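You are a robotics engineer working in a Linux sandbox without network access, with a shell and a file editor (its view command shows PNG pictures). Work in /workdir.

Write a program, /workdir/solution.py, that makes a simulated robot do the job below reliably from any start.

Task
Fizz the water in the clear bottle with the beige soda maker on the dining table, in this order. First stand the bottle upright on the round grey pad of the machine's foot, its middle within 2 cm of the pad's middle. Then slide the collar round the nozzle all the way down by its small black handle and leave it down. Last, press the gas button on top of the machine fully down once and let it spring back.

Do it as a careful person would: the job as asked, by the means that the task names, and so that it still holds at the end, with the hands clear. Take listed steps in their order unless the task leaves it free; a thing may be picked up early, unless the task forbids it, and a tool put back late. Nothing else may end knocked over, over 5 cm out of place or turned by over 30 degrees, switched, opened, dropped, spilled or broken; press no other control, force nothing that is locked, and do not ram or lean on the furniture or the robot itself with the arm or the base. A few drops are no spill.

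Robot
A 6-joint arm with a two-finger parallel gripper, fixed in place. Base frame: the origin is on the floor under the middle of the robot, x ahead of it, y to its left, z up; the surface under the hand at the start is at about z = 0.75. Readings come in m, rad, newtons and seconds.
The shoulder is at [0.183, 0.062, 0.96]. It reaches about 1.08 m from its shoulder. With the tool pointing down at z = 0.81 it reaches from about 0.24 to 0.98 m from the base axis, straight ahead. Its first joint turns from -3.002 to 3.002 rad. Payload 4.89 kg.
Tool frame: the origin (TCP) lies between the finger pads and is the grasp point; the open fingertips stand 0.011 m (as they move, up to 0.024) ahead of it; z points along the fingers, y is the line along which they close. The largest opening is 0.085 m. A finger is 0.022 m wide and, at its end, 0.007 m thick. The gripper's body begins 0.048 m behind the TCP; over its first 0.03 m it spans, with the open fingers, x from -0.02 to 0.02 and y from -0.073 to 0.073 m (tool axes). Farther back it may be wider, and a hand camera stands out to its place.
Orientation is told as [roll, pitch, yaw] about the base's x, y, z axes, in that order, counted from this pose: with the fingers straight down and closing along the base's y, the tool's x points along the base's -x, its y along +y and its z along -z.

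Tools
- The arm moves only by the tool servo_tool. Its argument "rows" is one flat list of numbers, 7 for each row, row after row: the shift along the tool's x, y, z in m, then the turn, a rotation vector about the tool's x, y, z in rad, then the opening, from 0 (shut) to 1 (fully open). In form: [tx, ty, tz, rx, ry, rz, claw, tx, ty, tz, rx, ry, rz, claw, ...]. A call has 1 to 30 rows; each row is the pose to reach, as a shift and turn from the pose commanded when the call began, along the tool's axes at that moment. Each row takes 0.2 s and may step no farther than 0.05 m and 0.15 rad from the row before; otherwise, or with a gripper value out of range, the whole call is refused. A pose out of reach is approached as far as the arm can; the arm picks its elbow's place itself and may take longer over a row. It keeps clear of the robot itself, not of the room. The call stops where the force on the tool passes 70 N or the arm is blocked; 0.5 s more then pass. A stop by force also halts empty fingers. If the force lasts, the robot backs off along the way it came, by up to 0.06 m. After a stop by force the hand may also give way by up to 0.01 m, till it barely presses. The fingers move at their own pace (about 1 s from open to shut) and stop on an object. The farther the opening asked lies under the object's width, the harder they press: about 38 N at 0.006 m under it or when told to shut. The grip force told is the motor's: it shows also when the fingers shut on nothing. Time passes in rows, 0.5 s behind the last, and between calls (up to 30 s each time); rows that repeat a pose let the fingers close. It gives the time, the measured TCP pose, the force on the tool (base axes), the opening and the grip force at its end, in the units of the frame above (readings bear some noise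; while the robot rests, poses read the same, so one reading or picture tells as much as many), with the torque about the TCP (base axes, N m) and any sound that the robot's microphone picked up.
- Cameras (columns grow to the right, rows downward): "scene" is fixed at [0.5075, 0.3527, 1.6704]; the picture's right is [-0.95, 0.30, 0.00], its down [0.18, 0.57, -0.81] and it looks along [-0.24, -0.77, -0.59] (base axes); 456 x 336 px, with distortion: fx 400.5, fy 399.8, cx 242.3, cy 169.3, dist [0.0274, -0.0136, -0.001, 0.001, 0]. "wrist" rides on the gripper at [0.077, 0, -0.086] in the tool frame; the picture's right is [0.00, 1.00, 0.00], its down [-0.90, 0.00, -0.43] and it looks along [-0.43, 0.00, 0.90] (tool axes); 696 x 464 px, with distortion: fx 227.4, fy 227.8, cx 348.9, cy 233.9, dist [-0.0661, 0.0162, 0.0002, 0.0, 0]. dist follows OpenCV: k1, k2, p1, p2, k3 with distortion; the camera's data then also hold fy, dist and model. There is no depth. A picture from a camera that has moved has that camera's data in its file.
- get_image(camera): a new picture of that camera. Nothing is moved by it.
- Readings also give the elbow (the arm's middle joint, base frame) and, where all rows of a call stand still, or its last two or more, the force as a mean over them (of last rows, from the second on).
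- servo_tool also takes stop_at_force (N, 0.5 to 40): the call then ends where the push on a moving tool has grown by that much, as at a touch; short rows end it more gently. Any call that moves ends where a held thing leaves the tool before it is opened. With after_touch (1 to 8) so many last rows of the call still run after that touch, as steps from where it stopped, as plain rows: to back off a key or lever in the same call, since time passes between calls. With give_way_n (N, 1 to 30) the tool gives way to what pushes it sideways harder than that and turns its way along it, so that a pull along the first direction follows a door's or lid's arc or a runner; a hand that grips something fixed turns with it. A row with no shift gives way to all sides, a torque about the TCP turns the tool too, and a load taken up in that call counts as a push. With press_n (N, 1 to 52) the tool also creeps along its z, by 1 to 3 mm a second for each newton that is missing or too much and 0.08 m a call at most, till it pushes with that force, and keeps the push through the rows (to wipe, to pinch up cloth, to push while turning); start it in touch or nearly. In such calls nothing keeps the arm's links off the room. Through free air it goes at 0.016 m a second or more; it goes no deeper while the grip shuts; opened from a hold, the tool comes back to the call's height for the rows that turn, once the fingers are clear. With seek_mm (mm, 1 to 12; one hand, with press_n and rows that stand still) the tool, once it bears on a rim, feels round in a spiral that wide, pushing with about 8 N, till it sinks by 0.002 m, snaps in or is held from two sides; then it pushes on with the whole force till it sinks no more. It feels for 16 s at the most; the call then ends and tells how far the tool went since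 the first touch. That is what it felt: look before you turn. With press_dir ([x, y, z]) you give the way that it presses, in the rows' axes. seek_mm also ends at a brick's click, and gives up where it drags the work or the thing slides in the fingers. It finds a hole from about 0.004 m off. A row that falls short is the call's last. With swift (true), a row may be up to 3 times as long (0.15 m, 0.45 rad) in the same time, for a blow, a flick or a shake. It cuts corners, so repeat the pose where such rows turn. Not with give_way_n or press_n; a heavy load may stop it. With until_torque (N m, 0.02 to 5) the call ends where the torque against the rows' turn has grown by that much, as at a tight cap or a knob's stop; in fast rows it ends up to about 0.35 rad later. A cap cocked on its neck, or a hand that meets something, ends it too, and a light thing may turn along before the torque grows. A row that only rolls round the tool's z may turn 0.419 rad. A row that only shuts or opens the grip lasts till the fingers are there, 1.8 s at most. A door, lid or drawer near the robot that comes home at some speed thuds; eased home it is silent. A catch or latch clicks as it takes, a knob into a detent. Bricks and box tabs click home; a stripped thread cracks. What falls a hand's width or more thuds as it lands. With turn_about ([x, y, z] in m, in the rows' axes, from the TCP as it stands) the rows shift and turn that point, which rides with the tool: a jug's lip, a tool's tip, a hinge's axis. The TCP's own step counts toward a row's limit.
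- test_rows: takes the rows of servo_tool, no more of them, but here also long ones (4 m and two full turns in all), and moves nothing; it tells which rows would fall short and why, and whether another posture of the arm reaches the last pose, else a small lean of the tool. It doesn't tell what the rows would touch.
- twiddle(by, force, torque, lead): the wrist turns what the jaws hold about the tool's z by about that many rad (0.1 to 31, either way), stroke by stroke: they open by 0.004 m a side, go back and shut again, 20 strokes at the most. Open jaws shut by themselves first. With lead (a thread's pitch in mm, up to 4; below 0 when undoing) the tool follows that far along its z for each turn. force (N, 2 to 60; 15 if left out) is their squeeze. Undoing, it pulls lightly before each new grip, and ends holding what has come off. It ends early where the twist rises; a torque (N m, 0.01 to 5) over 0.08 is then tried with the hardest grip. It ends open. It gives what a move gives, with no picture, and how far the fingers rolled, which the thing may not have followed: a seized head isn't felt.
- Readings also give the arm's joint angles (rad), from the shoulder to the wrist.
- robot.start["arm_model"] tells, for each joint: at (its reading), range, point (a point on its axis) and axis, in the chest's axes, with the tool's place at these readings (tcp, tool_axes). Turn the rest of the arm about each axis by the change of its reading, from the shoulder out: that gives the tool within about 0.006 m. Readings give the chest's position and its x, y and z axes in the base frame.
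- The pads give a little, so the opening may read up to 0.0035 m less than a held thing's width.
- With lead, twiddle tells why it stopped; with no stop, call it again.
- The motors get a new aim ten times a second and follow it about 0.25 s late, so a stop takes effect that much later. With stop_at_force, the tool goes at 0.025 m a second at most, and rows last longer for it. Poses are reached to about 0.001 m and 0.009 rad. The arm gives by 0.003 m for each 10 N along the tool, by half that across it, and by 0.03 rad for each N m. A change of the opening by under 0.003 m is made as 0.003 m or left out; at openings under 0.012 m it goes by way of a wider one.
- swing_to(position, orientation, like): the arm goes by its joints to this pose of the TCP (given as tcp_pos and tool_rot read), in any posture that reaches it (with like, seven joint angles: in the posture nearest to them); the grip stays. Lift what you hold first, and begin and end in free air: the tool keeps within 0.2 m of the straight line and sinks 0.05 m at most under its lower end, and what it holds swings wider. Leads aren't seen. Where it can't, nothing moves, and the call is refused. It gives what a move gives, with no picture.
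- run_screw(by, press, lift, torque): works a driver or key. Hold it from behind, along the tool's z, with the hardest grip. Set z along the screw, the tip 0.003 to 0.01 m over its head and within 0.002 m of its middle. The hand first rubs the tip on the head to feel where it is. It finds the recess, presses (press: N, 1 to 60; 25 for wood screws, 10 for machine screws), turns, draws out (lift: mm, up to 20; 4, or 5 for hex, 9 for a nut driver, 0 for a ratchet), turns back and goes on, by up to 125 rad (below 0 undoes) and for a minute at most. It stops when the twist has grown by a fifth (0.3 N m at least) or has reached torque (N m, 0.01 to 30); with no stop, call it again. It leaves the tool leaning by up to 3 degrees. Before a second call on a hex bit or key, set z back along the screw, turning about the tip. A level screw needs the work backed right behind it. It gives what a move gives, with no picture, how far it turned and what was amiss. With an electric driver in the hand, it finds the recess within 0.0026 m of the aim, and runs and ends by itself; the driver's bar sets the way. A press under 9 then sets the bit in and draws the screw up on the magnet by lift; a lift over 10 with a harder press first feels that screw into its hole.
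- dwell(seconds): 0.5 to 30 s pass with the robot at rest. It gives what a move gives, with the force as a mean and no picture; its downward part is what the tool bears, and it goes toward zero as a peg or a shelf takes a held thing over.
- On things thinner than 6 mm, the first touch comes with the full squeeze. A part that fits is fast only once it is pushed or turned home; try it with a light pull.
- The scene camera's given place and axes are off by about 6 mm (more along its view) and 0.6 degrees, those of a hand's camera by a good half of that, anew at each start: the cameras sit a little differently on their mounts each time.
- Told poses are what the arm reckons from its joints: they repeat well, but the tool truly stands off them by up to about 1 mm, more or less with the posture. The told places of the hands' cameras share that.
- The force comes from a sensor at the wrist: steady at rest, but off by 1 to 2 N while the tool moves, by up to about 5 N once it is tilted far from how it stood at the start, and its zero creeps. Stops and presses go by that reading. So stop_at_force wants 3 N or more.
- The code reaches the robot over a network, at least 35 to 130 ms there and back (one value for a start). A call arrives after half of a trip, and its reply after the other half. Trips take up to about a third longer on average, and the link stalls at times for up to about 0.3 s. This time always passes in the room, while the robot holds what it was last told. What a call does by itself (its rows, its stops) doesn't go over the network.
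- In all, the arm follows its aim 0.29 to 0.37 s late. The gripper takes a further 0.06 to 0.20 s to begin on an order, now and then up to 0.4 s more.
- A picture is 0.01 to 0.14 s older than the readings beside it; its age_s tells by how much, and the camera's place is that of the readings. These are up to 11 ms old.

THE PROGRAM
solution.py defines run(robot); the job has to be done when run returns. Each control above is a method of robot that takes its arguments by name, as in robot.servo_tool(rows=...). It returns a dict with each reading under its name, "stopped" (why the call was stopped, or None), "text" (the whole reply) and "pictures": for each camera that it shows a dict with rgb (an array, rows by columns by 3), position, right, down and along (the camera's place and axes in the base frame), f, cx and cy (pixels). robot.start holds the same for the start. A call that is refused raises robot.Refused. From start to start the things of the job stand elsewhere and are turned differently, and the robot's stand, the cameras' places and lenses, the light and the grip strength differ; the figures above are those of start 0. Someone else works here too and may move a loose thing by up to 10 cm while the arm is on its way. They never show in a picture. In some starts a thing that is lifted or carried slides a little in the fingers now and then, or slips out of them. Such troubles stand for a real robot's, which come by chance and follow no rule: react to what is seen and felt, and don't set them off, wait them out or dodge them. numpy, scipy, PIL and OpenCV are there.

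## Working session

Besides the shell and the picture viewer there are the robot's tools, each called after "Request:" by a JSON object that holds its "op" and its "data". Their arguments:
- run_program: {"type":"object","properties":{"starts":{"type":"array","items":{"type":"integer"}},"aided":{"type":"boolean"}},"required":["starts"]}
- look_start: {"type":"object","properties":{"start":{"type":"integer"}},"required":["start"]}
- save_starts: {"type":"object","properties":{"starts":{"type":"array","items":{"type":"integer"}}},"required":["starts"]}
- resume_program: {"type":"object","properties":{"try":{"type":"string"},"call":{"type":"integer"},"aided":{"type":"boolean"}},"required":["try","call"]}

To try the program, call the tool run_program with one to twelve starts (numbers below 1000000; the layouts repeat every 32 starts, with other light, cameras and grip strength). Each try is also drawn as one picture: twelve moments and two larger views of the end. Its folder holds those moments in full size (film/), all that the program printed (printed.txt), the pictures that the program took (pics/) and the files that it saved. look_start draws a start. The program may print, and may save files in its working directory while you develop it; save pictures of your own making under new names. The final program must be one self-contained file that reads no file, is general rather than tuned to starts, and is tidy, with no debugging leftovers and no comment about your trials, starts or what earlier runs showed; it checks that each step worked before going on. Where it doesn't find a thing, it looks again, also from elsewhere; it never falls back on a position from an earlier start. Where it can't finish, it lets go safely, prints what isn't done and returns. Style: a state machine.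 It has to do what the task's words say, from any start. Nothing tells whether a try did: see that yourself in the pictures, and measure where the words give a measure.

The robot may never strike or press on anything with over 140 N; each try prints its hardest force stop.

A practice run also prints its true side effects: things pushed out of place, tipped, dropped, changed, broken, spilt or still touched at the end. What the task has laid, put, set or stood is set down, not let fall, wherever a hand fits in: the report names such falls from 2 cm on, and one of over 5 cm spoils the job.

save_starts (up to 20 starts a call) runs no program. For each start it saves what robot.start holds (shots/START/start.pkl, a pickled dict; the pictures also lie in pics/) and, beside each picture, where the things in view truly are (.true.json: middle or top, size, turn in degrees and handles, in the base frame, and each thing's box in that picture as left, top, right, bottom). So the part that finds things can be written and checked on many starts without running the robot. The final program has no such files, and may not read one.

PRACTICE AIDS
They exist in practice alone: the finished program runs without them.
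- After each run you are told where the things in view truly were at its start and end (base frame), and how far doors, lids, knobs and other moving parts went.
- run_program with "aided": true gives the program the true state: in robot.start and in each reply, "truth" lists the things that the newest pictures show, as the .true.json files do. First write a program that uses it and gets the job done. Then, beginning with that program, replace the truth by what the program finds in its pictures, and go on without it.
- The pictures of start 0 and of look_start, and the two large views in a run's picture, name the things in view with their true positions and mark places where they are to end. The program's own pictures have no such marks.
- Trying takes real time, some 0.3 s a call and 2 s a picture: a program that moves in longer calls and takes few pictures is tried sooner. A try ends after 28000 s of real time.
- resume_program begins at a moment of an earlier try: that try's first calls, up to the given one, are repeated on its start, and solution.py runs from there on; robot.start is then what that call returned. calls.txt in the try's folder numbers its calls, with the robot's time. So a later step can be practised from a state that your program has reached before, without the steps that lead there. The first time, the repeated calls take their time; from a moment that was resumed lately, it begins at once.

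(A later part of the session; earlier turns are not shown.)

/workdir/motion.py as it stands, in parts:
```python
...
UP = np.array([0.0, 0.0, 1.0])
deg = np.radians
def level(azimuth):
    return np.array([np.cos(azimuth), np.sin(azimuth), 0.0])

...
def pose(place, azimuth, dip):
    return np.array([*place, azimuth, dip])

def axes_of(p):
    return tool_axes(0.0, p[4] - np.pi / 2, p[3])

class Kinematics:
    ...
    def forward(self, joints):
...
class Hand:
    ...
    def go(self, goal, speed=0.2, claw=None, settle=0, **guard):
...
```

Request:
{"op": "run_program", "data": {"starts": [0,1,2], "aided": true}}

```text
start 0: the program ran to its end; ended at 60 s after 44 calls; force stops 0; side effects: none; picture: runs/006_start0/film.png
truly, at the start (base frame, m): soda bottle middle [0.4, -0.227, 0.866], turned 57.0 degrees; soda maker foot top [0.432, -0.371, 0.764], turned -160.0 degrees; bottle collar middle [0.43, -0.364, 1.047], slid to 0.0 (shut 0.0, open 0.05); gas button middle [0.44, -0.392, 1.138], slid to -0.0 (shut 0.0, open 0.003)
truly, at the end (base frame, m): soda bottle middle [0.429, -0.372, 0.88], turned 51.0 degrees; bottle collar middle [0.43, -0.364, 0.997], slid to 0.05 (shut 0.0, open 0.05); gas button middle [0.44, -0.392, 1.138], slid to -0.0 (shut 0.0, open 0.003); soda maker middle [0.448, -0.415, 0.942], turned -160.0 degrees
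truly, parts that move: bottle collar slides from 0 (shut) to 50 (open) mm: 0 at the start, 0 to 50 on the way, 50 at the end; gas button slides from 0 (shut) to 3 (open) mm: -0 at the start, -0 to 3 on the way, -0 at the end
az -80.0 {-50: 0.18, -40: 0.14, -30: 0.14, -20: 0.17, -10: 0.18, 0: 0.05, 10: -0.39, 20: -1.0, 30: -1.0}
az2 -90.0 {-30: 0.23, -20: 0.31, -10: 0.27, 0: 0.1, 10: -0.11, 20: -0.3, 30: -0.39}
collar stroke 39.6 p [0.4082, -0.3067, 1.0182] e [-0.5  0.3  4. ] F [4.1, -2.3, 11.1] w 0.0 27.8 q [-0.824, 
 push2 43.9 p [0.408, -0.3064, 1.0136] e [-0.7  0.6  8.4] F [4.6, -3.7, 24.5] w 0.0 28.0 q [-0.822, 0
press 55.8 p [0.4395, -0.3925, 1.1621] e [-0.2 -0.4  4.1] F [1.0, 0.9, 9.5] w 0.0 28.2 q [-1.049, 0. one ['heard: click']
press2 57.2 p [0.4395, -0.3925, 1.162] e [-0.2 -0.4  7. ] F [0.7, 1.2, 15.8] w 0.0 27.7 q [-1.049, 0 .573, 0.175] None []

start 1: the program ran to its end; ended at 68 s after 44 calls; force stops 0; side effects: none; picture: runs/006_start1/film.png
truly, at the start (base frame, m): soda bottle middle [0.484, -0.251, 0.866], turned -40.0 degrees; soda maker foot top [0.482, -0.471, 0.764], turned -160.0 degrees; bottle collar middle [0.48, -0.464, 1.047], slid to 0.0 (shut 0.0, open 0.05); gas button middle [0.49, -0.492, 1.138], slid to -0.0 (shut 0.0, open 0.003)
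truly, at the end (base frame, m): soda bottle middle [0.481, -0.472, 0.88], turned -30.0 degrees; bottle collar middle [0.48, -0.464, 0.997], slid to 0.05 (shut 0.0, open 0.05); gas button middle [0.49, -0.492, 1.138], slid to -0.0 (shut 0.0, open 0.003); soda maker middle [0.498, -0.515, 0.942], turned -160.0 degrees
truly, parts that move: bottle collar slides from 0 (shut) to 50 (open) mm: 0 at the start, 0 to 50 on the way, 50 at the end; gas button slides from 0 (shut) to 3 (open) mm: -0 at the start, -0 to 3 on the way, -0 at the end
az -80.0 {-50: 0.19, -40: 0.14, -30: 0.14, -20: 0.19, -10: 0.32, 0: 0.27, 10: 0.14, 20: -0.12, 30: -0.36}
az2 -70.0 {-30: 0.34, -20: 0.5, -10: 0.48, 0: 0.36, 10: 0.27, 20: 0.22, 30: 0.2}
collar stroke 45.8 p [0.4576, -0.4068, 1.0184] e [-1.1  0.2  4.2] F [0.4, -1.4, 9.6] w 0.0 24.2 q [-0.913,  
 push2 50.6 p [0.4575, -0.4066, 1.0141] e [-1.2  0.4  8.9] F [1.0, -2.8, 21.5] w 0.0 24.1 q [-0.911, 
press 63.6 p [0.4886, -0.4922, 1.1623] e [-1.1 -0.1  4.3] F [0.0, 0.2, 7.7] w 0.0 23.9 q [-1.063, 0. one ['heard: click']
press2 65.2 p [0.4886, -0.4921, 1.1622] e [-1.1  0.   7.2] F [0.1, 0.3, 13.7] w 0.0 24.3 q [-1.063,  .566, 0.161] None []

start 2: the program ran to its end; ended at 67 s after 44 calls; force stops 0; side effects: none; picture: runs/006_start2/film.png
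truly, at the start (base frame, m): soda bottle middle [0.684, -0.264, 0.866], turned 74.0 degrees; soda maker foot top [0.482, -0.421, 0.764], turned -160.0 degrees; bottle collar middle [0.48, -0.414, 1.047], slid to 0.0 (shut 0.0, open 0.05); gas button middle [0.49, -0.442, 1.138], slid to -0.0 (shut 0.0, open 0.003)
truly, at the end (base frame, m): soda bottle middle [0.483, -0.421, 0.88], turned 75.0 degrees; bottle collar middle [0.48, -0.414, 0.997], slid to 0.05 (shut 0.0, open 0.05); gas button middle [0.49, -0.442, 1.138], slid to -0.0 (shut 0.0, open 0.003); soda maker middle [0.498, -0.465, 0.942], turned -160.0 degrees
truly, parts that move: bottle collar slides from 0 (shut) to 50 (open) mm: 0 at the start, 0 to 50 on the way, 50 at the end; gas button slides from 0 (shut) to 3 (open) mm: -0 at the start, -0 to 3 on the way, -0 at the end
az -70.0 {-50: 0.23, -40: 0.15, -30: 0.14, -20: 0.17, -10: 0.28, 0: 0.46, 10: 0.68, 20: 0.57, 30: 0.48}
az2 -70.0 {-30: 0.27, -20: 0.44, -10: 0.43, 0: 0.32, 10: 0.19, 20: 0.11, 30: 0.1}
collar stroke 45.9 p [0.4585, -0.3561, 1.0168] e [-0.2  0.9  2.6] F [0.0, 2.1, 8.1] w 0.0 20.3 q [-0.813, 0 
 push2 50.3 p [0.4582, -0.356, 1.0134] e [-0.5  1.   8.2] F [1.1, 0.8, 22.1] w 0.0 21.3 q [-0.813, 0.
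press 62.4 p [0.4893, -0.4414, 1.1617] e [-0.4  0.7  3.7] F [0.0, 0.6, 8.2] w 0.0 21.3 q [-1.018, 0. one ['heard: click']
press2 63.9 p [0.4893, -0.4413, 1.1616] e [-0.4  0.8  6.6] F [0.1, 0.4, 14.6] w 0.0 21.4 q [-1.018,  .571, 0.204] None []
```

```bash
cd /workdir; head -24 runs/006_start0/log.txt | cut -c1-200; for s in 1 2; do grep -A1 "^pre \|^in\|^shut\|^lift\|^front\|^down" runs/006_start$s/log.txt | grep -v '^--' | sed -e 's/ q \[[^]]*\]//' | cut -c1-130; done
```

```text
survey0 2.4 p [0.3144, -0.3163, 1.1998] e [ 0.2 -0.2 -0.2] F [1.3, -1.0, -0.1] w 0.0853 0.0 q [-1.59, -0.571, 0.0, 2.005, 1.712, 1.023, -1.077] None []
    bottle [0.4, -0.227, 0.866] 0 collar 0.0
survey1 4.9 p [0.3873, -0.249, 1.2003] e [-0.2 -0.2  0.3] F [2.4, -1.5, 0.4] w 0.0853 0.1 q [-0.86, -0.499, 0.0, 2.04, 2.121, 1.772, 0.3] None []
    bottle [0.4, -0.227, 0.866] 0 collar 0.0
survey2 7.4 p [0.487, -0.2536, 1.1999] e [ 0.1 -0.4 -0.1] F [1.4, 0.3, 0.1] w 0.0853 0.0 q [-0.529, -0.019, 0.0, 1.571, 1.616, 2.175, 1.459] None []
    bottle [0.4, -0.227, 0.866] 0 collar 0.0
high 9.6 p [0.3827, -0.1283, 1.1895] e [ 0.1  0.2 -0.5] F [0.9, -0.9, 0.4] w 0.0853 0.1 q [-0.49, -0.525, 0.0, 1.998, 1.813, 1.976, 0.84] None []
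    bottle [0.4, -0.227, 0.866] 0 collar 0.0
mid 11.7 p [0.3754, -0.0888, 1.02] e [-0.3  0.3  0. ] F [2.9, -0.5, 0.9] w 0.0853 0.1 q [-0.101, -0.323, 0.0, 2.55, 2.594, 2.475, 1.119] None []
    bottle [0.4, -0.227, 0.866] 0 collar 0.0
pre 13.4 p [0.3835, -0.1381, 0.9179] e [-2.6 10.1 20.9] F [2.8, -0.7, 0.2] w 0.0853 0.0 q [-0.18, 0.524, 0.0, 2.674, 3.937, 2.639, 0.766] None ["out of reach, approached as far as the arm can: row 5 (
    bottle [0.4, -0.227, 0.866] 0 collar 0.0
in 16.0 p [0.3972, -0.2128, 0.8985] e [-2.3 11.2 16.5] F [3.0, -0.7, 0.4] w 0.0853 0.0 q [-0.433, 0.686, 0.0, 2.606, 4.274, 2.447, 0.471] None []
shut 17.9 p [0.3975, -0.213, 0.8988] e [-2.  11.  16.8] F [4.6, 1.0, 0.6] w 0.0771 37.3 q [-0.435, 0.684, 0.0, 2.606, 4.276, 2.442, 0.471] None []
lift 20.1 p [0.3976, -0.2148, 0.9256] e [-1.9  9.2 16.6] F [2.9, -1.0, -6.3] w 0.0771 36.9 q [-0.44, 0.559, 0.0, 2.62, 4.163, 2.438, 0.468] None []
    bottle [0.4, -0.229, 0.893] 0 collar 0.0
front 22.0 p [0.3869, -0.241, 0.9247] e [-2.3  9.5 15.7] F [2.8, 0.0, -6.9] w 0.0771 37.3 q [-0.466, 0.529, 0.0, 2.562, 3.953, 2.56, 0.611] None []
    bottle [0.386, -0.256, 0.892] 1 collar 0.0
over 26.3 p [0.4297, -0.3581, 0.9179] e [-2.3  9.9  8.9] F [3.3, -0.2, -6.1] w 0.0768 35.3 q [-0.689, 0.625, 0.0, 2.339, 3.992, 2.377, 0.401] None []
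    bottle [0.429, -0.374, 0.885] 1 collar 0.0
down 28.1 p [0.4303, -0.3579, 0.9137] e [0. 0. 0.] F [3.2, -0.1, -4.8] w 0.0768 35.8 q [-0.689, 0.641, 0.0, 2.337, 4.006, 2.379, 0.401] stopped in row 6: the force on the tool changed by as much as wa
open 29.1 p [0.4302, -0.3579, 0.914] e [-0.1  0.   0.3] F [3.1, 0.0, 0.5] w 0.0853 0.1 q [-0.689, 0.642, 0.0, 2.337, 4.016, 2.375, 0.405] None []
back 31.4 p [0.4313, -0.2829, 0.916] e [-0.7  0.1  0. ] F [3.3, -0.4, 0.2] w 0.0853 0.1 q [-0.506, 0.654, 0.0, 2.396, 4.04, 2.552, 0.497] None []
    bottle [0.428, -0.372, 0.88] 0 collar 0.0
pre 15.8 p [0.4702, -0.1706, 0.9001] e [0.1 1.6 3.1] F [3.0, -0.9, 0.5] w 0.0851 0.0 None []
    bottle [0.484, -0.251, 0.866] 0 collar 0.0
in 18.6 p [0.4835, -0.247, 0.8844] e [0.  1.  2.4] F [3.4, -0.4, 0.5] w 0.0851 0.1 None []
shut 20.4 p [0.4834, -0.2466, 0.8847] e [-0.1  1.4  2.7] F [6.1, -0.7, 1.0] w 0.0769 33.2 None []
lift 22.8 p [0.4836, -0.2469, 0.9107] e [0.1 1.1 1.7] F [2.8, -1.7, -7.0] w 0.0769 33.6 None []
    bottle [0.483, -0.252, 0.892] 0 collar 0.0
front 26.0 p [0.4386, -0.3494, 0.9101] e [0.4 1.3 1.1] F [3.2, -0.6, -7.4] w 0.0769 33.3 None []
    bottle [0.439, -0.354, 0.892] 0 collar 0.0
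down 33.1 p [0.4808, -0.4675, 0.8987] e [0. 0. 0.] F [2.8, -0.5, -4.0] w 0.0769 33.5 stopped in row 9: the force on the tool chang
open 34.3 p [0.4809, -0.4666, 0.8982] e [ 0.1  0.9 -0.5] F [2.1, -1.6, 0.8] w 0.0851 0.0 None []
pre 15.4 p [0.6563, -0.1887, 0.8974] e [-0.3  0.1  0.4] F [-0.2, 0.2, 0.1] w 0.0851 0.1 None []
    bottle [0.684, -0.264, 0.866] 0 collar 0.0
in 18.1 p [0.6831, -0.2612, 0.8823] e [ 0.1 -0.   0.3] F [0.1, 0.0, 0.1] w 0.0851 0.0 None []
shut 19.8 p [0.6828, -0.2613, 0.8823] e [-0.2 -0.1  0.3] F [-0.7, -0.4, 0.2] w 0.0756 30.5 None []
lift 22.1 p [0.6825, -0.2612, 0.9091] e [-0.5 -0.   0.1] F [0.3, 0.2, -7.1] w 0.0756 30.8 None []
    bottle [0.684, -0.264, 0.893] 0 collar 0.0
front 27.0 p [0.4386, -0.3009, 0.9088] e [ 0.4 -0.2 -0.2] F [-0.1, 0.0, -6.9] w 0.0756 30.8 None []
    bottle [0.439, -0.304, 0.892] 0 collar 0.0
down 33.8 p [0.4815, -0.418, 0.8965] e [0. 0. 0.] F [-0.1, 0.4, -4.9] w 0.0756 30.6 stopped in row 9: the force on the tool change
open 34.8 p [0.4816, -0.418, 0.8967] e [0.1 0.  0.2] F [0.1, 0.1, -0.1] w 0.0851 0.0 None []
```

Request:
{"op": "run_program", "data": {"starts": [3,4,5,6,7,9,12,13], "aided": true}}

```text
start 3: the program ran to its end; ended at 68 s after 44 calls; force stops 0; side effects: soda bottle tipped; picture: runs/007_start3/film.png
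truly, at the start (base frame, m): soda bottle middle [0.541, -0.275, 0.866], turned 170.0 degrees; soda maker foot top [0.482, -0.421, 0.764], turned -160.0 degrees; bottle collar middle [0.48, -0.414, 1.047], slid to 0.0 (shut 0.0, open 0.05); gas button middle [0.49, -0.442, 1.138], slid to -0.0 (shut 0.0, open 0.003)
truly, at the end (base frame, m): soda bottle middle [0.473, -0.397, 0.863], turned -174.0 degrees; bottle collar middle [0.482, -0.418, 0.997], slid to 0.05 (shut 0.0, open 0.05); gas button middle [0.492, -0.446, 1.138], slid to -0.0 (shut 0.0, open 0.003); soda maker middle [0.5, -0.47, 0.942], turned -160.0 degrees
truly, parts that move: bottle collar slides from 0 (shut) to 50 (open) mm: 0 at the start, 0 to 50 on the way, 50 at the end; gas button slides from 0 (shut) to 3 (open) mm: -0 at the start, -0 to 3 on the way, -0 at the end
az -70.0 {-50: 0.18, -40: 0.14, -30: 0.14, -20: 0.2, -10: 0.35, 0: 0.42, 10: 0.3, 20: 0.17, 30: 0.04}
az2 -70.0 {-30: 0.27, -20: 0.44, -10: 0.43, 0: 0.32, 10: 0.19, 20: 0.11, 30: 0.1}
collar stroke 46.0 p [0.4583, -0.3574, 1.0182] e [-0.4 -0.4  4. ] F [0.3, 4.7, 11.9] w 0.0 15.3 q [-0.815,  
 push2 50.7 p [0.4582, -0.3575, 1.0129] e [-0.5 -0.5  7.7] F [0.4, 4.8, 21.3] w 0.0 15.3 q [-0.813, 0
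press 63.7 p [0.4893, -0.4421, 1.1613] e [-0.4  0.   3.3] F [-0.2, 0.3, 5.5] w 0.0 15.4 q [-1.019, 0 one ['heard: click']
press2 65.3 p [0.4893, -0.442, 1.1612] e [-0.4  0.1  6.2] F [0.1, 0.4, 11.9] w 0.0 15.6 q [-1.019, 0 .569, 0.202] None []

start 4: the program ran to its end; ended at 70 s after 44 calls; force stops 0; side effects: none; picture: runs/007_start4/film.png
truly, at the start (base frame, m): soda bottle middle [0.637, -0.242, 0.866], turned -110.0 degrees; soda maker foot top [0.532, -0.471, 0.764], turned -160.0 degrees; bottle collar middle [0.53, -0.464, 1.047], slid to 0.0 (shut 0.0, open 0.05); gas button middle [0.54, -0.492, 1.138], slid to -0.0 (shut 0.0, open 0.003)
truly, at the end (base frame, m): soda bottle middle [0.532, -0.472, 0.88], turned -109.0 degrees; bottle collar middle [0.53, -0.464, 0.997], slid to 0.05 (shut 0.0, open 0.05); gas button middle [0.54, -0.492, 1.138], slid to -0.0 (shut 0.0, open 0.003); soda maker middle [0.548, -0.515, 0.942], turned -160.0 degrees
truly, parts that move: bottle collar slides from 0 (shut) to 50 (open) mm: 0 at the start, 0 to 50 on the way, 50 at the end; gas button slides from 0 (shut) to 3 (open) mm: -0 at the start, -0 to 3 on the way, -0 at the end
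az -70.0 {-50: 0.24, -40: 0.16, -30: 0.14, -20: 0.16, -10: 0.26, 0: 0.44, 10: 0.56, 20: 0.44, 30: 0.34}
az2 -70.0 {-30: 0.3, -20: 0.48, -10: 0.57, 0: 0.5, 10: 0.4, 20: 0.35, 30: 0.35}
collar stroke 47.4 p [0.508, -0.4061, 1.0193] e [-0.7  0.9  5.1] F [-0.3, 2.8, 12.0] w 0.0 23.1 q [-0.808,  
 push2 52.2 p [0.5079, -0.406, 1.0137] e [-0.8  1.   8.5] F [0.0, 2.4, 19.8] w 0.0 22.6 q [-0.808, 0.
press 65.6 p [0.5391, -0.4918, 1.1624] e [-0.6  0.3  4.4] F [0.8, 0.1, 8.5] w 0.0 23.0 q [-0.997, 0. one ['heard: click']
press2 67.2 p [0.5391, -0.4917, 1.1623] e [-0.6  0.4  7.3] F [0.6, 0.2, 14.2] w 0.0 23.3 q [-0.997,  .566, 0.222] None []

start 5: the program ran to its end; ended at 65 s after 44 calls; force stops 0; side effects: none; picture: runs/007_start5/film.png
truly, at the start (base frame, m): soda bottle middle [0.538, -0.248, 0.866], turned -139.0 degrees; soda maker foot top [0.482, -0.421, 0.764], turned -160.0 degrees; bottle collar middle [0.48, -0.414, 1.047], slid to 0.0 (shut 0.0, open 0.05); gas button middle [0.49, -0.442, 1.138], slid to -0.0 (shut 0.0, open 0.003)
truly, at the end (base frame, m): soda bottle middle [0.481, -0.421, 0.88], turned -140.0 degrees; bottle collar middle [0.48, -0.414, 0.997], slid to 0.05 (shut 0.0, open 0.05); gas button middle [0.49, -0.442, 1.138], slid to -0.0 (shut 0.0, open 0.003); soda maker middle [0.498, -0.465, 0.942], turned -160.0 degrees
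truly, parts that move: bottle collar slides from 0 (shut) to 50 (open) mm: 0 at the start, 0 to 50 on the way, 50 at the end; gas button slides from 0 (shut) to 3 (open) mm: -0 at the start, -0 to 3 on the way, -0 at the end
az -70.0 {-50: 0.21, -40: 0.14, -30: 0.14, -20: 0.17, -10: 0.3, 0: 0.41, 10: 0.29, 20: 0.15, 30: -0.01}
az2 -70.0 {-30: 0.27, -20: 0.44, -10: 0.43, 0: 0.32, 10: 0.19, 20: 0.11, 30: 0.1}
collar stroke 44.3 p [0.4589, -0.3565, 1.0173] e [0.2 0.5 3.1] F [-3.2, 0.4, 5.0] w 0.0 29.3 q [-0.81, 0.28 
 push2 48.8 p [0.4587, -0.3564, 1.0135] e [0.  0.6 8.3] F [-2.7, -1.2, 16.8] w 0.0 28.7 q [-0.808, 0.
press 61.1 p [0.4899, -0.442, 1.1618] e [0.2 0.1 3.8] F [0.3, 0.7, 8.4] w 0.0 29.2 q [-1.018, 0.265, one ['heard: click']
press2 62.6 p [0.4899, -0.442, 1.1617] e [0.2 0.1 6.7] F [0.0, 0.9, 14.3] w 0.0 28.6 q [-1.018, 0.26 .574, 0.213] None []

start 6: the program ran to its end; ended at 68 s after 44 calls; force stops 0; side effects: none; picture: runs/007_start6/film.png
truly, at the start (base frame, m): soda bottle middle [0.53, -0.178, 0.866], turned -10.0 degrees; soda maker foot top [0.482, -0.471, 0.764], turned -160.0 degrees; bottle collar middle [0.48, -0.464, 1.047], slid to 0.0 (shut 0.0, open 0.05); gas button middle [0.49, -0.492, 1.138], slid to -0.0 (shut 0.0, open 0.003)
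truly, at the end (base frame, m): soda bottle middle [0.482, -0.471, 0.88], turned -10.0 degrees; bottle collar middle [0.48, -0.464, 0.997], slid to 0.05 (shut 0.0, open 0.05); gas button middle [0.49, -0.492, 1.138], slid to -0.0 (shut 0.0, open 0.003); soda maker middle [0.498, -0.515, 0.942], turned -160.0 degrees
truly, parts that move: bottle collar slides from 0 (shut) to 50 (open) mm: 0 at the start, 0 to 50 on the way, 50 at the end; gas button slides from 0 (shut) to 3 (open) mm: -0 at the start, -0 to 3 on the way, -0 at the end
az -70.0 {-50: 0.28, -40: 0.19, -30: 0.14, -20: 0.14, -10: 0.19, 0: 0.33, 10: 0.29, 20: 0.17, 30: -0.07}
az2 -70.0 {-30: 0.34, -20: 0.5, -10: 0.47, 0: 0.36, 10: 0.26, 20: 0.22, 30: 0.19}
collar stroke 46.6 p [0.4592, -0.4063, 1.0197] e [0.5 0.7 5.5] F [1.6, 0.9, 15.4] w 0.0 12.4 q [-0.906, 0.3 
 push2 51.1 p [0.4586, -0.4061, 1.0134] e [-0.1  0.9  8.2] F [1.9, 0.8, 21.5] w 0.0 12.3 q [-0.906, 0
press 63.6 p [0.4896, -0.4926, 1.1619] e [-0.1 -0.5  3.9] F [0.0, -0.8, 8.9] w 0.0 12.3 q [-1.059, 0 one ['heard: click']
press2 65.1 p [0.4896, -0.4925, 1.1618] e [-0.1 -0.4  6.8] F [-0.4, -0.3, 14.6] w 0.0 12.0 q [-1.059 .571, 0.168] None []

start 7: the program ran to its end; ended at 67 s after 44 calls; force stops 0; side effects: none; picture: runs/007_start7/film.png
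truly, at the start (base frame, m): soda bottle middle [0.464, -0.183, 0.866], turned 113.0 degrees; soda maker foot top [0.482, -0.471, 0.764], turned -160.0 degrees; bottle collar middle [0.48, -0.464, 1.047], slid to 0.0 (shut 0.0, open 0.05); gas button middle [0.49, -0.492, 1.138], slid to -0.0 (shut 0.0, open 0.003)
truly, at the end (base frame, m): soda bottle middle [0.481, -0.471, 0.88], turned 111.0 degrees; bottle collar middle [0.48, -0.464, 0.997], slid to 0.05 (shut 0.0, open 0.05); gas button middle [0.49, -0.492, 1.138], slid to -0.0 (shut 0.0, open 0.003); soda maker middle [0.498, -0.515, 0.942], turned -160.0 degrees
truly, parts that move: bottle collar slides from 0 (shut) to 50 (open) mm: 0 at the start, 0 to 50 on the way, 50 at the end; gas button slides from 0 (shut) to 3 (open) mm: -0 at the start, -0 to 3 on the way, -0 at the end
az -70.0 {-50: 0.26, -40: 0.17, -30: 0.14, -20: 0.14, -10: 0.2, 0: 0.24, 10: 0.12, 20: -0.19, 30: -0.69}
az2 -70.0 {-30: 0.34, -20: 0.39, -10: 0.37, 0: 0.35, 10: 0.25, 20: 0.18, 30: 0.13}
collar stroke 45.0 p [0.4588, -0.4069, 1.0189] e [0.1 0.1 4.7] F [-4.5, 0.1, 13.6] w 0.0 30.2 q [-0.908, 0. 
 push2 49.6 p [0.4585, -0.4066, 1.0135] e [-0.2  0.4  8.3] F [-4.6, -1.0, 23.5] w 0.0 29.6 q [-0.906,
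press 62.5 p [0.4896, -0.4924, 1.1621] e [-0.1 -0.3  4.1] F [-0.8, 0.1, 8.3] w 0.0 29.8 q [-1.061, 0 one ['heard: click']
press2 64.1 p [0.4895, -0.4924, 1.162] e [-0.2 -0.3  7. ] F [-0.3, 0.2, 13.8] w 0.0 30.0 q [-1.061,  .569, 0.164] None []

start 9: the program ran to its end; ended at 79 s after 53 calls; force stops 0; side effects: soda bottle tipped; spilled 139 ml or g; soda collar was not taken as far as it goes; something was spilt; picture: runs/007_start9/film.png
truly, at the start (base frame, m): soda bottle middle [0.429, -0.195, 0.866], turned 151.0 degrees; soda maker foot top [0.482, -0.371, 0.764], turned -160.0 degrees; bottle collar middle [0.48, -0.364, 1.047], slid to 0.0 (shut 0.0, open 0.05); gas button middle [0.49, -0.392, 1.138], slid to -0.0 (shut 0.0, open 0.003); soda maker middle [0.498, -0.415, 0.942], turned -160.0 degrees
truly, at the end (base frame, m): soda bottle middle [0.424, -0.334, 0.801], turned 170.0 degrees; soda maker foot top [0.481, -0.379, 0.764], turned -157.0 degrees; bottle collar middle [0.479, -0.372, 1.047], slid to 0.0002 (shut 0.0, open 0.05); gas button middle [0.49, -0.4, 1.138], slid to -0.0 (shut 0.0, open 0.003); soda maker middle [0.499, -0.423, 0.942], turned -157.0 degrees
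truly, parts that move: bottle collar slides from 0 (shut) to 50 (open) mm: 0 at the start, 0 to 0.2 on the way, 0.2 at the end; gas button slides from 0 (shut) to 3 (open) mm: -0 at the start, -0 to -0 on the way, -0 at the end
az -80.0 {-50: 0.23, -40: 0.15, -30: 0.14, -20: 0.14, -10: 0.22, 0: 0.15, 10: -0.05, 20: -0.58, 30: -1.0}
az2 -70.0 {-30: 0.2, -20: 0.34, -10: 0.37, 0: 0.32, 10: 0.15, 20: 0.02, 30: -0.05}
collar stroke 43.4 p [0.454, -0.2786, 1.0678] e [-4.7 28.4 53.6] F [-0.3, -0.8, 1.0] w 0.0 24.0 q [-0.703,  
 push11 60.7 p [0.4517, -0.2695, 1.0325] e [-7.  37.5 54.3] F [-0.2, -1.5, 1.0] w 0.0 24.1 q [-0.686,
press 75.0 p [0.4906, -0.3973, 1.1839] e [ 0.9 -5.2 25.9] F [-0.2, 1.1, 0.7] w 0.0 24.1 q [-1.016, 0 .477, 0.199] None []
press2 76.4 p [0.4906, -0.396, 1.1812] e [ 0.9 -3.9 26.2] F [-0.3, 0.2, 0.2] w 0.0 24.2 q [-1.014, 0 .477, 0.199] None []

start 12: the program ran to its end; ended at 83 s after 53 calls; force stops 0; side effects: soda collar was not taken as far as it goes; picture: runs/007_start12/film.png
truly, at the start (base frame, m): soda bottle middle [0.561, -0.068, 0.866], turned -152.0 degrees; soda maker foot top [0.482, -0.371, 0.764], turned -160.0 degrees; bottle collar middle [0.48, -0.364, 1.047], slid to 0.0 (shut 0.0, open 0.05); gas button middle [0.49, -0.392, 1.138], slid to -0.0 (shut 0.0, open 0.003)
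truly, at the end (base frame, m): soda bottle middle [0.56, -0.068, 0.866], turned -151.0 degrees; soda maker foot top [0.482, -0.371, 0.764], turned -160.0 degrees; bottle collar middle [0.48, -0.364, 1.047], slid to 0.0001 (shut 0.0, open 0.05); gas button middle [0.49, -0.392, 1.138], slid to -0.0 (shut 0.0, open 0.003); soda maker middle [0.498, -0.415, 0.942], turned -160.0 degrees
truly, parts that move: bottle collar slides from 0 (shut) to 50 (open) mm: 0 at the start, 0 to 0.1 on the way, 0.1 at the end; gas button slides from 0 (shut) to 3 (open) mm: -0 at the start, -0 to -0 on the way, -0 at the end
az -59.99999999999999 {-50: 0.32, -40: 0.31, -30: 0.21, -20: 0.15, -10: 0.14, 0: 0.17, 10: 0.28, 20: 0.33, 30: 0.21}
az2 -70.0 {-30: 0.2, -20: 0.34, -10: 0.4, 0: 0.32, 10: 0.15, 20: 0.02, 30: -0.05}
collar stroke 47.5 p [0.4495, -0.2909, 1.0441] e [-9.2 16.1 29.9] F [-1.8, 0.7, -2.0] w 0.0 27.3 q [-0.7, - 
 push11 65.4 p [0.4465, -0.2858, 1.0093] e [-12.2  21.2  31.1] F [-1.8, 0.4, -2.7] w 0.0 27.0 q [-0.6
press 78.8 p [0.4922, -0.3965, 1.1706] e [ 2.5 -4.4 12.6] F [0.1, -0.3, 1.4] w 0.0 27.1 q [-0.977, 0 .562, 0.243] None []
press2 80.3 p [0.4916, -0.396, 1.1676] e [ 1.9 -3.9 12.6] F [0.4, 0.2, 0.6] w 0.0 27.9 q [-0.977, 0. .562, 0.243] None []

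start 13: the program ran to its end; ended at 68 s after 44 calls; force stops 0; side effects: none; picture: runs/007_start13/film.png
truly, at the start (base frame, m): soda bottle middle [0.4, -0.226, 0.866], turned -148.0 degrees; soda maker foot top [0.482, -0.471, 0.764], turned -160.0 degrees; bottle collar middle [0.48, -0.464, 1.047], slid to 0.0 (shut 0.0, open 0.05); gas button middle [0.49, -0.492, 1.138], slid to -0.0 (shut 0.0, open 0.003)
truly, at the end (base frame, m): soda bottle middle [0.484, -0.469, 0.88], turned -139.0 degrees; bottle collar middle [0.48, -0.464, 0.997], slid to 0.05 (shut 0.0, open 0.05); gas button middle [0.49, -0.492, 1.138], slid to -0.0 (shut 0.0, open 0.003); soda maker middle [0.498, -0.515, 0.942], turned -160.0 degrees
truly, parts that move: bottle collar slides from 0 (shut) to 50 (open) mm: 0 at the start, 0 to 50 on the way, 50 at the end; gas button slides from 0 (shut) to 3 (open) mm: -0 at the start, -0 to 3 on the way, -0 at the end
az -80.0 {-50: 0.18, -40: 0.14, -30: 0.14, -20: 0.17, -10: 0.18, 0: 0.05, 10: -0.39, 20: -1.0, 30: -1.0}
az2 -70.0 {-30: 0.34, -20: 0.34, -10: 0.32, 0: 0.3, 10: 0.24, 20: 0.16, 30: 0.09}
collar stroke 45.7 p [0.4593, -0.4084, 1.0185] e [ 0.6 -1.4  4.3] F [2.2, -1.1, 8.6] w 0.0 26.1 q [-0.909,  
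 push2 50.4 p [0.4591, -0.4081, 1.0134] e [ 0.4 -1.1  8.2] F [2.4, -0.9, 17.7] w 0.0 26.1 q [-0.909, 
press 63.5 p [0.49, -0.4942, 1.1616] e [ 0.3 -2.1  3.6] F [0.5, -1.1, 7.9] w 0.0 25.8 q [-1.063, 0.3 one ['heard: click']
press2 65.0 p [0.49, -0.4941, 1.1614] e [ 0.3 -2.   6.4] F [0.9, -0.5, 15.0] w 0.0 25.6 q [-1.063, 0 .567, 0.162] None []
```

```bash
cd /workdir; for s in 3 9 12; do echo == $s; grep -A1 "^mid\|^pre \|^in\|^shut\|^lift\|^front\|^over\|^down" runs/007_start$s/log.txt | grep -v '^--' | sed -e 's/ q \[[^]]*\]//' | cut -c1-150; done; grep -h "out of reach" runs/00[67]*/log.txt | sed -e 's/ F \[[^]]*\]//' | cut -c1-480
```

```text
== 3
mid 14.9 p [0.4933, -0.1445, 1.0203] e [ 0.2 -1.1  0.3] F [2.2, 3.4, 2.5] w 0.0853 0.1 None []
    bottle [0.541, -0.275, 0.866] 0 collar 0.0
pre 16.9 p [0.5138, -0.2007, 0.8978] e [ 0.2 -0.9  0.8] F [2.8, 5.2, 1.9] w 0.0853 0.1 None []
    bottle [0.541, -0.275, 0.866] 0 collar 0.0
in 19.8 p [0.5401, -0.2732, 0.8827] e [ 0.1 -1.   0.7] F [3.5, 6.1, 2.4] w 0.0853 0.1 None []
shut 21.6 p [0.5404, -0.2728, 0.8828] e [ 0.4 -0.6  0.8] F [3.0, 6.0, 2.1] w 0.0789 24.9 None []
lift 23.9 p [0.5406, -0.2729, 0.9081] e [ 0.6 -0.7 -0.9] F [3.1, 5.3, -4.6] w 0.0789 25.0 None []
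    bottle [0.542, -0.277, 0.869] 0 collar 0.0
front 26.9 p [0.439, -0.3011, 0.9095] e [ 0.8 -0.4  0.5] F [3.3, 6.2, -4.7] w 0.078 23.2 None []
    bottle [0.44, -0.305, 0.868] 0 collar 0.0
over 31.3 p [0.4814, -0.4173, 0.9102] e [0.4 0.9 1.2] F [1.2, 9.5, -1.9] w 0.0763 23.8 None []
    bottle [0.473, -0.401, 0.875] 36 collar 0.0
down 33.1 p [0.4808, -0.4175, 0.9065] e [0. 0. 0.] F [2.0, 7.8, -4.7] w 0.0763 23.2 stopped in row 6: the force on the tool changed by as much as was 
open 34.5 p [0.4806, -0.4188, 0.9069] e [-0.2 -1.3  0.4] F [2.9, 5.8, 2.2] w 0.0853 0.0 None []
== 9
mid 12.1 p [0.4045, -0.0566, 1.0205] e [-0.2  0.5  0.5] F [-0.5, -1.1, 1.0] w 0.0853 0.0 None []
    bottle [0.429, -0.195, 0.866] 0 collar 0.0
pre 13.2 p [0.4061, -0.0642, 1.0041] e [ -9.   52.  107.1] F [-0.2, -1.1, 1.4] w 0.0853 0.0 None ["out of reach, approached as far as the arm can: row
    bottle [0.429, -0.195, 0.866] 0 collar 0.0
in 15.9 p [0.4184, -0.1347, 0.9694] e [-10.1  57.3  87.4] F [-0.5, -1.1, 1.7] w 0.0853 0.0 None []
shut 18.1 p [0.4184, -0.1346, 0.9695] e [-10.1  57.4  87.5] F [-0.1, -1.1, 1.7] w 0.0 22.9 None []
lift 20.4 p [0.42, -0.1407, 0.9958] e [-8.5 51.3 86.8] F [-0.9, -2.0, 0.7] w 0.0 23.4 None []
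    bottle [0.429, -0.195, 0.866] 0 collar 0.0
front 22.6 p [0.4289, -0.1977, 0.9812] e [-9.3 53.  72.2] F [-0.8, 0.1, 1.1] w 0.0 23.4 None []
    bottle [0.431, -0.22, 0.871] 12 collar 0.0
over 26.9 p [0.471, -0.3115, 0.9497] e [-10.   56.7  40.7] F [-0.3, -0.5, 0.7] w 0.0 23.2 None []
    bottle [0.424, -0.334, 0.801] 83 collar 0.0002
down 30.3 p [0.47, -0.3053, 0.9254] e [-11.   62.9  41.4] F [0.0, -1.4, 1.5] w 0.0 23.2 None []
open 32.6 p [0.47, -0.3054, 0.9254] e [-11.   62.8  41.4] F [0.1, -1.4, 1.3] w 0.0853 0.1 None []
== 12
mid 12.9 p [0.4905, 0.0533, 1.0207] e [-0.5  0.1  0.7] F [-1.2, 0.7, -2.4] w 0.0853 0.1 None []
    bottle [0.561, -0.068, 0.866] 0 collar 0.0
pre 14.2 p [0.5029, 0.0318, 0.9698] e [-18.1  30.5  72.8] F [-2.7, 2.1, -3.0] w 0.0853 0.0 None ["out of reach, approached as far as the arm can: row 
    bottle [0.561, -0.068, 0.866] 0 collar 0.0
in 17.0 p [0.5398, -0.0319, 0.9416] e [-19.7  33.5  59.6] F [-2.1, 1.1, -3.0] w 0.0853 0.0 None []
shut 19.5 p [0.539, -0.031, 0.9418] e [-20.5  34.4  59.8] F [-3.7, 1.9, -1.1] w 0.0 27.3 None []
lift 21.8 p [0.5419, -0.0355, 0.9681] e [-17.6  29.9  59.1] F [-2.6, 1.5, -4.3] w 0.0 24.5 None []
    bottle [0.563, -0.071, 0.867] 2 collar 0.0
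front 26.4 p [0.4201, -0.2196, 0.9509] e [-18.1  31.1  41.9] F [-1.4, 1.2, -2.6] w 0.0 27.2 None []
    bottle [0.56, -0.068, 0.866] 0 collar 0.0
over 30.7 p [0.4618, -0.3353, 0.9298] e [-19.2  32.9  20.8] F [-1.4, 0.6, -3.2] w 0.0 27.6 None []
    bottle [0.56, -0.068, 0.866] 0 collar 0.0
down 34.1 p [0.4597, -0.332, 0.9048] e [-21.3  36.2  20.8] F [-1.7, 0.3, -2.6] w 0.0 27.2 None []
open 36.4 p [0.4596, -0.3321, 0.9049] e [-21.4  36.1  20.9] F [-1.7, 0.9, -2.4] w 0.0853 0.1 None []
pre 13.4 p [0.3835, -0.1381, 0.9179] e [-2.6 10.1 20.9] w 0.0853 0.0 q [-0.18, 0.524, 0.0, 2.674, 3.937, 2.639, 0.766] None ["out of reach, approached as far as the arm can: row 5 (row 5: the arm would meet the robot's body; short by 0.013 m and 0.035 rad)"]
pre 14.2 p [0.5029, 0.0318, 0.9698] e [-18.1  30.5  72.8] w 0.0853 0.0 q [0.232, 0.216, 0.0, 2.396, 3.105, 2.578, 1.007] None ["out of reach, approached as far as the arm can: row 3 (row 3: the arm would meet the robot's body; short by 0.012 m and 0.035 rad)"]
pre 16.9 p [0.3841, -0.1373, 0.9183] e [-2.   9.9 21.3] w 0.0853 0.1 q [-0.178, 0.506, 0.0, 2.676, 3.908, 2.634, 0.778] None ["out of reach, approached as far as the arm can: row 5 (row 5: the arm would meet the robot's body; short by 0.014 m and 0.035 rad)"]
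pre 15.4 p [0.4357, -0.1054, 0.9039] e [-0.9  2.4  6.9] w 0.0853 0.1 q [-0.084, 0.66, 0.0, 2.576, 4.119, 2.601, 0.609] None ["out of reach, approached as far as the arm can: row 6 (row 6: the arm would meet the robot's body; short by 0.008 m and 0.017 rad)"]
pre 13.2 p [0.4061, -0.0642, 1.0041] e [ -9.   52.  107.1] w 0.0853 0.0 q [0.007, -0.164, 0.0, 2.492, 2.58, 2.552, 1.274] None ["out of reach, approached as far as the arm can: row 2 (row 2: the arm would meet the robot's body; short by 0.017 m and 0.035 rad)"]
```

```bash
cd /workdir; cat > t1.py <<'E'
from motion import *
np.set_printoptions(precision=3,suppress=True,linewidth=200)
d=pickle.load(open('shots/0/start.pkl','rb')); K=Kinematics(d)
def seg(p,a,b):
    t=np.clip((p-a)@(b-a)/((b-a)@(b-a)),0,1); return np.linalg.norm(a+t*(b-a)-p)
def dists(q):
    tcp,R,P,A=K.forward(np.array(q)); n=A[1]
    cam=tcp+R@[0.083,0,-0.098]; box=tcp+R@[-0.045,0,-0.103]; body=tcp+R@[0,0,-0.12]
    w1=P[4]; off=(w1-P[0])@n
    e=P[3]-n*((P[3]-P[0])@n-0.007); f=w1-n*(off-0.007)
    return dict(off=round(off,3),cam_fore=round(seg(cam,e,f),3),cam_w1=round(seg(cam,f-0.05*n,f+0.05*n),3),box=round(seg(box,e,f),3),body=round(seg(body,e,f),3))
if __name__=='__main__':
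  for q in [[-0.18,0.524,0,2.674,3.937,2.639,0.766],[0.232,0.216,0,2.396,3.105,2.578,1.007],[-0.084,0.66,0,2.576,4.119,2.601,0.609],[0.007,-0.164,0,2.492,2.58,2.552,1.274],[-0.466, 0.529, 0.0, 2.562, 3.953, 2.56, 0.611],[-0.101, -0.323, 0.0, 2.55, 2.594, 2.475, 1.119]]:
    print(q,dists(q))
  def ik(p,q):
    q=np.array(q,float);want=axes_of(p)
    for _ in range(80):
        tcp,tool,points,axes=K.forward(q); miss=np.r_[p[:3]-tcp,Rotation.from_matrix(want@tool.T).as_rotvec()]
        if np.abs(miss).max()<1e-3: return q
        J=np.vstack([np.cross(axes,tcp-points).T,axes.T]); dq=J.T@np.linalg.solve(J@J.T+1e-4*np.eye(6),miss); q+=dq*min(1,0.2/np.abs(dq).max())
    return q*np.nan
  for b in [(0.34,-0.15),(0.4,-0.227),(0.56,-0.07),(0.76,-0.276),(0.432,-0.371)]:
    for az in [-60,-70,-80,-90,-100]:
        o=[]
        for back,z in [(0,0.882),(0.08,0.9)]:
            q=ik(pose(np.r_[b,z]-back*level(deg(az)),deg(az),deg(18)),[-0.3,0.2,0,2.3,0.8,-2.2,-2.7]); o.append(str(np.round(q[[0,1,3,4,5,6]],2))+' box %.3f'%dists(q)['box'])
        print(b,az,*o)
E
python3 t1.py
```

```text
[-0.18, 0.524, 0, 2.674, 3.937, 2.639, 0.766] {'off': np.float64(0.007), 'cam_fore': np.float64(0.13), 'cam_w1': np.float64(0.126), 'box': np.float64(0.121), 'body': np.float64(0.114)}
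[0.232, 0.216, 0, 2.396, 3.105, 2.578, 1.007] {'off': np.float64(0.007), 'cam_fore': np.float64(0.153), 'cam_w1': np.float64(0.147), 'box': np.float64(0.131), 'body': np.float64(0.122)}
[-0.084, 0.66, 0, 2.576, 4.119, 2.601, 0.609] {'off': np.float64(0.007), 'cam_fore': np.float64(0.122), 'cam_w1': np.float64(0.119), 'box': np.float64(0.118), 'body': np.float64(0.11)}
[0.007, -0.164, 0, 2.492, 2.58, 2.552, 1.274] {'off': np.float64(0.007), 'cam_fore': np.float64(0.172), 'cam_w1': np.float64(0.165), 'box': np.float64(0.121), 'body': np.float64(0.124)}
[-0.466, 0.529, 0.0, 2.562, 3.953, 2.56, 0.611] {'off': np.float64(0.007), 'cam_fore': np.float64(0.127), 'cam_w1': np.float64(0.123), 'box': np.float64(0.134), 'body': np.float64(0.12)}
[-0.101, -0.323, 0.0, 2.55, 2.594, 2.475, 1.119] {'off': np.float64(0.007), 'cam_fore': np.float64(0.172), 'cam_w1': np.float64(0.161), 'box': np.float64(0.131), 'body': np.float64(0.129)}
(0.34, -0.15) -60 [-0.6  -0.17  2.73  0.64 -1.99 -3.  ] box 0.150 [-0.13 -0.19  2.69  0.44 -2.42 -2.76] box 0.099
(0.34, -0.15) -70 [-0.37  0.02  2.59  0.58 -2.37 -2.8 ] box 0.105 [ 0.04  0.13  2.48  0.22 -2.71 -2.37] box 0.075
(0.34, -0.15) -80 [-0.25  0.2   2.43  0.39 -2.62 -2.54] box 0.079 [ 0.09  0.4   2.29 -0.2  -2.82 -1.83] box 0.089
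(0.34, -0.15) -90 [-0.2   0.38  2.27  0.06 -2.77 -2.15] box 0.079 [ 0.09  0.6   2.15 -0.66 -2.82 -1.28] box 0.093
(0.34, -0.15) -100 [-0.18  0.58  2.12 -0.41 -2.83 -1.6 ] box 0.093 [ 0.06  0.72  2.05 -1.01 -2.75 -0.91] box 0.087
(0.4, -0.227) -60 [-0.76  0.02  2.57  0.69 -1.85 -3.05] box 0.167 [-0.56 -0.17  2.65  0.56 -2.03 -2.98] box 0.146
(0.4, -0.227) -70 [-0.58  0.13  2.45  0.62 -2.18 -2.91] box 0.128 [-0.32  0.06  2.47  0.47 -2.42 -2.77] box 0.100
(0.4, -0.227) -80 [-0.46  0.24  2.32  0.49 -2.44 -2.75] box 0.097 [-0.2   0.25  2.28  0.24 -2.66 -2.48] box 0.077
(0.4, -0.227) -90 [-0.4   0.37  2.17  0.27 -2.64 -2.51] box 0.078 [-0.15  0.47  2.07 -0.17 -2.79 -2.03] box 0.082
(0.4, -0.227) -100 [-0.36  0.53  1.99 -0.1  -2.78 -2.12] box 0.080 [-0.14  0.67  1.89 -0.67 -2.83 -1.47] box 0.084
(0.56, -0.07) -60 [-0.01  0.45  1.99  0.31 -2.53 -2.66] box 0.087 [ 0.18  0.45  1.97  0.09 -2.68 -2.43] box 0.076
(0.56, -0.07) -70 [ 0.03  0.58  1.82  0.03 -2.7  -2.39] box 0.075 [ 0.21  0.64  1.74 -0.35 -2.8  -1.99] box 0.081
(0.56, -0.07) -80 [ 0.05  0.74  1.63 -0.41 -2.81 -1.96] box 0.081 [ 0.22  0.83  1.55 -0.89 -2.82 -1.44] box 0.070
(0.56, -0.07) -90 [ 0.05  0.9   1.47 -0.93 -2.82 -1.4 ] box 0.068 [ 0.2   0.96  1.4  -1.33 -2.77 -0.98] box 0.048
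(0.56, -0.07) -100 [ 0.04  1.01  1.37 -1.34 -2.76 -0.95] box 0.048 [ 0.18  1.05  1.27 -1.63 -2.67 -0.7 ] box 0.030
(0.76, -0.276) -60 [-0.36  0.75  1.42  0.2  -2.22 -2.89] box 0.123 [-0.26  0.64  1.57  0.21 -2.31 -2.84] box 0.112
(0.76, -0.276) -70 [-0.31  0.84  1.25  0.04 -2.42 -2.76] box 0.099 [-0.2   0.77  1.34 -0.01 -2.52 -2.68] box 0.088
(0.76, -0.276) -80 [-0.28  0.97  1.03 -0.21 -2.6  -2.58] box 0.081 [-0.16  0.95  1.05 -0.35 -2.68 -2.42] box 0.076
(0.76, -0.276) -90 [-0.26  1.17  0.69 -0.62 -2.74 -2.28] box 0.072 [-0.14  1.22  0.59 -0.92 -2.8  -2.01] box 0.059
(0.76, -0.276) -100 [nan nan nan nan nan nan] box nan [nan nan nan nan nan nan] box nan
(0.432, -0.371) -60 [-1.04  0.21  2.33  0.66 -1.58 -3.14] box 0.195 [-1.03 -0.01  2.51  0.62 -1.58 -3.14] box 0.195
(0.432, -0.371) -70 [-0.9   0.26  2.27  0.62 -1.87 -3.04] box 0.164 [-0.79  0.1   2.4   0.59 -1.98 -3.  ] box 0.152
(0.432, -0.371) -80 [-0.79  0.33  2.17  0.55 -2.14 -2.93] box 0.132 [-0.63  0.23  2.25  0.48 -2.29 -2.85] box 0.114
(0.432, -0.371) -90 [-0.71  0.41  2.04  0.42 -2.38 -2.79] box 0.104 [-0.53  0.37  2.07  0.29 -2.54 -2.65] box 0.086
(0.432, -0.371) -100 [-0.65  0.52  1.89  0.22 -2.58 -2.6 ] box 0.082 [-0.47  0.53  1.85 -0.03 -2.71 -2.35] box 0.075
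```

```bash
cd /workdir; cat > exp4.py <<'E'
def run(robot):
    h=Hand(robot); Z=UP; res={}
    def test(route,roll):
        flip=np.diag([-1,-1,1]) if roll else np.eye(3)
        rows=[[*h.axes.T@(p[:3]-h.pose[:3]),*Rotation.from_matrix(h.axes.T@axes_of(p)@flip).as_rotvec(),1.0] for p in route]
        return robot.test_rows(rows=np.ravel(rows).tolist())
    def grid(tag,roll,dip):
        print(tag)
        for b in [(0.34,-0.15),(0.37,-0.22),(0.4,-0.227),(0.43,-0.12),(0.56,-0.07),(0.432,-0.371)]:
            o=[]
            for az in range(-40,-101,-10):
                f=level(deg(az)); B=np.r_[b,0.75]
                r=test([pose(B-0.08*f+0.3*Z,deg(az),deg(dip+12)),pose(B-0.08*f+0.147*Z,deg(az),deg(dip)),pose(B+0.132*Z,deg(az),deg(dip))],roll)
                res[tag,b,az]=r['text']
                t=r['text']; o.append('%d:%s'%(az,'body' if "robot's body" in t else 'lim' if 'joint' in t else 'short' if 'short by' in t else 'OK'))
            print('  ',b,*o)
    p=pose([0.45,-0.15,1.3],deg(-75),deg(50))
    h.go(p); print(h.reading['joint angles'])
    grid('natural',0,18)
    q=np.array(h.reading['joint angles'])
    for tag,roll,dip in [('flip-below',0,18),('flip-above',1,5)]:
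        R=axes_of(p)@(np.diag([-1,-1,1]) if roll else np.eye(3))
        like=q+[0,0.3,0,-0.6,-2.2,0,0 if roll else -np.pi]; like[5]=-q[5]
        try:
            r=robot.swing_to(position=p[:3].tolist(),orientation=Rotation.from_matrix(R*[-1,1,-1]).as_euler('xyz').tolist(),like=like.tolist())
            print(r['clock'],r['joint angles'],r['stopped'],r['tcp_pos'])
            h.reading=r; h.axes=R; grid(tag,roll,dip)
        except robot.Refused as e: print('refused',e)
    pickle.dump(res,open('res.pkl','wb'))
E
cat motion.py exp4.py > solution.py
```

```text
(no output)
```

Request:
{"op": "run_program", "data": {"starts": [0], "aided": true}}

```text
start 0: the program ran to its end; ended at 14 s after 129 calls; force stops 0; side effects: soda collar was not taken as far as it goes; picture: runs/008_start0/film.png
truly, at the start (base frame, m): soda bottle middle [0.4, -0.227, 0.866], turned 57.0 degrees; soda maker foot top [0.432, -0.371, 0.764], turned -160.0 degrees; bottle collar middle [0.43, -0.364, 1.047], slid to 0.0 (shut 0.0, open 0.05); gas button middle [0.44, -0.392, 1.138], slid to -0.0 (shut 0.0, open 0.003)
truly, at the end (base frame, m): soda bottle middle [0.4, -0.227, 0.866], turned 57.0 degrees; soda maker foot top [0.432, -0.371, 0.764], turned -160.0 degrees; bottle collar middle [0.43, -0.364, 1.047], slid to 0.0 (shut 0.0, open 0.05); gas button middle [0.44, -0.392, 1.138], slid to -0.0 (shut 0.0, open 0.003)
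truly, parts that move: bottle collar slides from 0 (shut) to 50 (open) mm: 0 at the start, 0 to 0 on the way, 0 at the end; gas button slides from 0 (shut) to 3 (open) mm: -0 at the start, -0 to -0 on the way, -0 at the end
[-0.393, -0.356, 0.0, 1.714, 1.822, 2.105, 0.789]
natural
   (0.34, -0.15) -40:short -50:short -60:body -70:body -80:body -90:body -100:body
   (0.37, -0.22) -40:short -50:body -60:body -70:body -80:body -90:body -100:body
   (0.4, -0.227) -40:short -50:body -60:body -70:body -80:body -90:body -100:body
   (0.43, -0.12) -40:body -50:body -60:body -70:body -80:body -90:body -100:body
   (0.56, -0.07) -40:OK -50:OK -60:body -70:body -80:body -90:body -100:OK
   (0.432, -0.371) -40:body -50:body -60:lim -70:OK -80:OK -90:OK -100:body
6.5 [-0.394, -0.356, 0.0, 1.714, 1.822, 2.105, 0.787] None [0.4501, -0.1503, 1.3001]
flip-below
   (0.34, -0.15) -40:short -50:short -60:body -70:body -80:body -90:body -100:body
   (0.37, -0.22) -40:short -50:body -60:body -70:body -80:body -90:body -100:body
   (0.4, -0.227) -40:short -50:body -60:body -70:body -80:body -90:body -100:body
   (0.43, -0.12) -40:body -50:body -60:body -70:body -80:body -90:body -100:body
   (0.56, -0.07) -40:OK -50:OK -60:body -70:body -80:body -90:body -100:OK
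   (0.432, -0.371) -40:body -50:body -60:lim -70:OK -80:OK -90:OK -100:body
12.5 [-0.394, -0.36, 0.0, 1.719, 1.834, 2.101, -2.361] None [0.4502, -0.1502, 1.3001]
flip-above
   (0.34, -0.15) -40:lim -50:body -60:body -70:body -80:body -90:body -100:body
   (0.37, -0.22) -40:lim -50:lim -60:body -70:body -80:body -90:body -100:body
   (0.4, -0.227) -40:lim -50:body -60:body -70:body -80:body -90:body -100:body
   (0.43, -0.12) -40:body -50:body -60:body -70:body -80:body -90:body -100:lim
   (0.56, -0.07) -40:lim -50:body -60:body -70:body -80:body -90:body -100:OK
   (0.432, -0.371) -40:lim -50:lim -60:lim -70:lim -80:body -90:body -100:body
```

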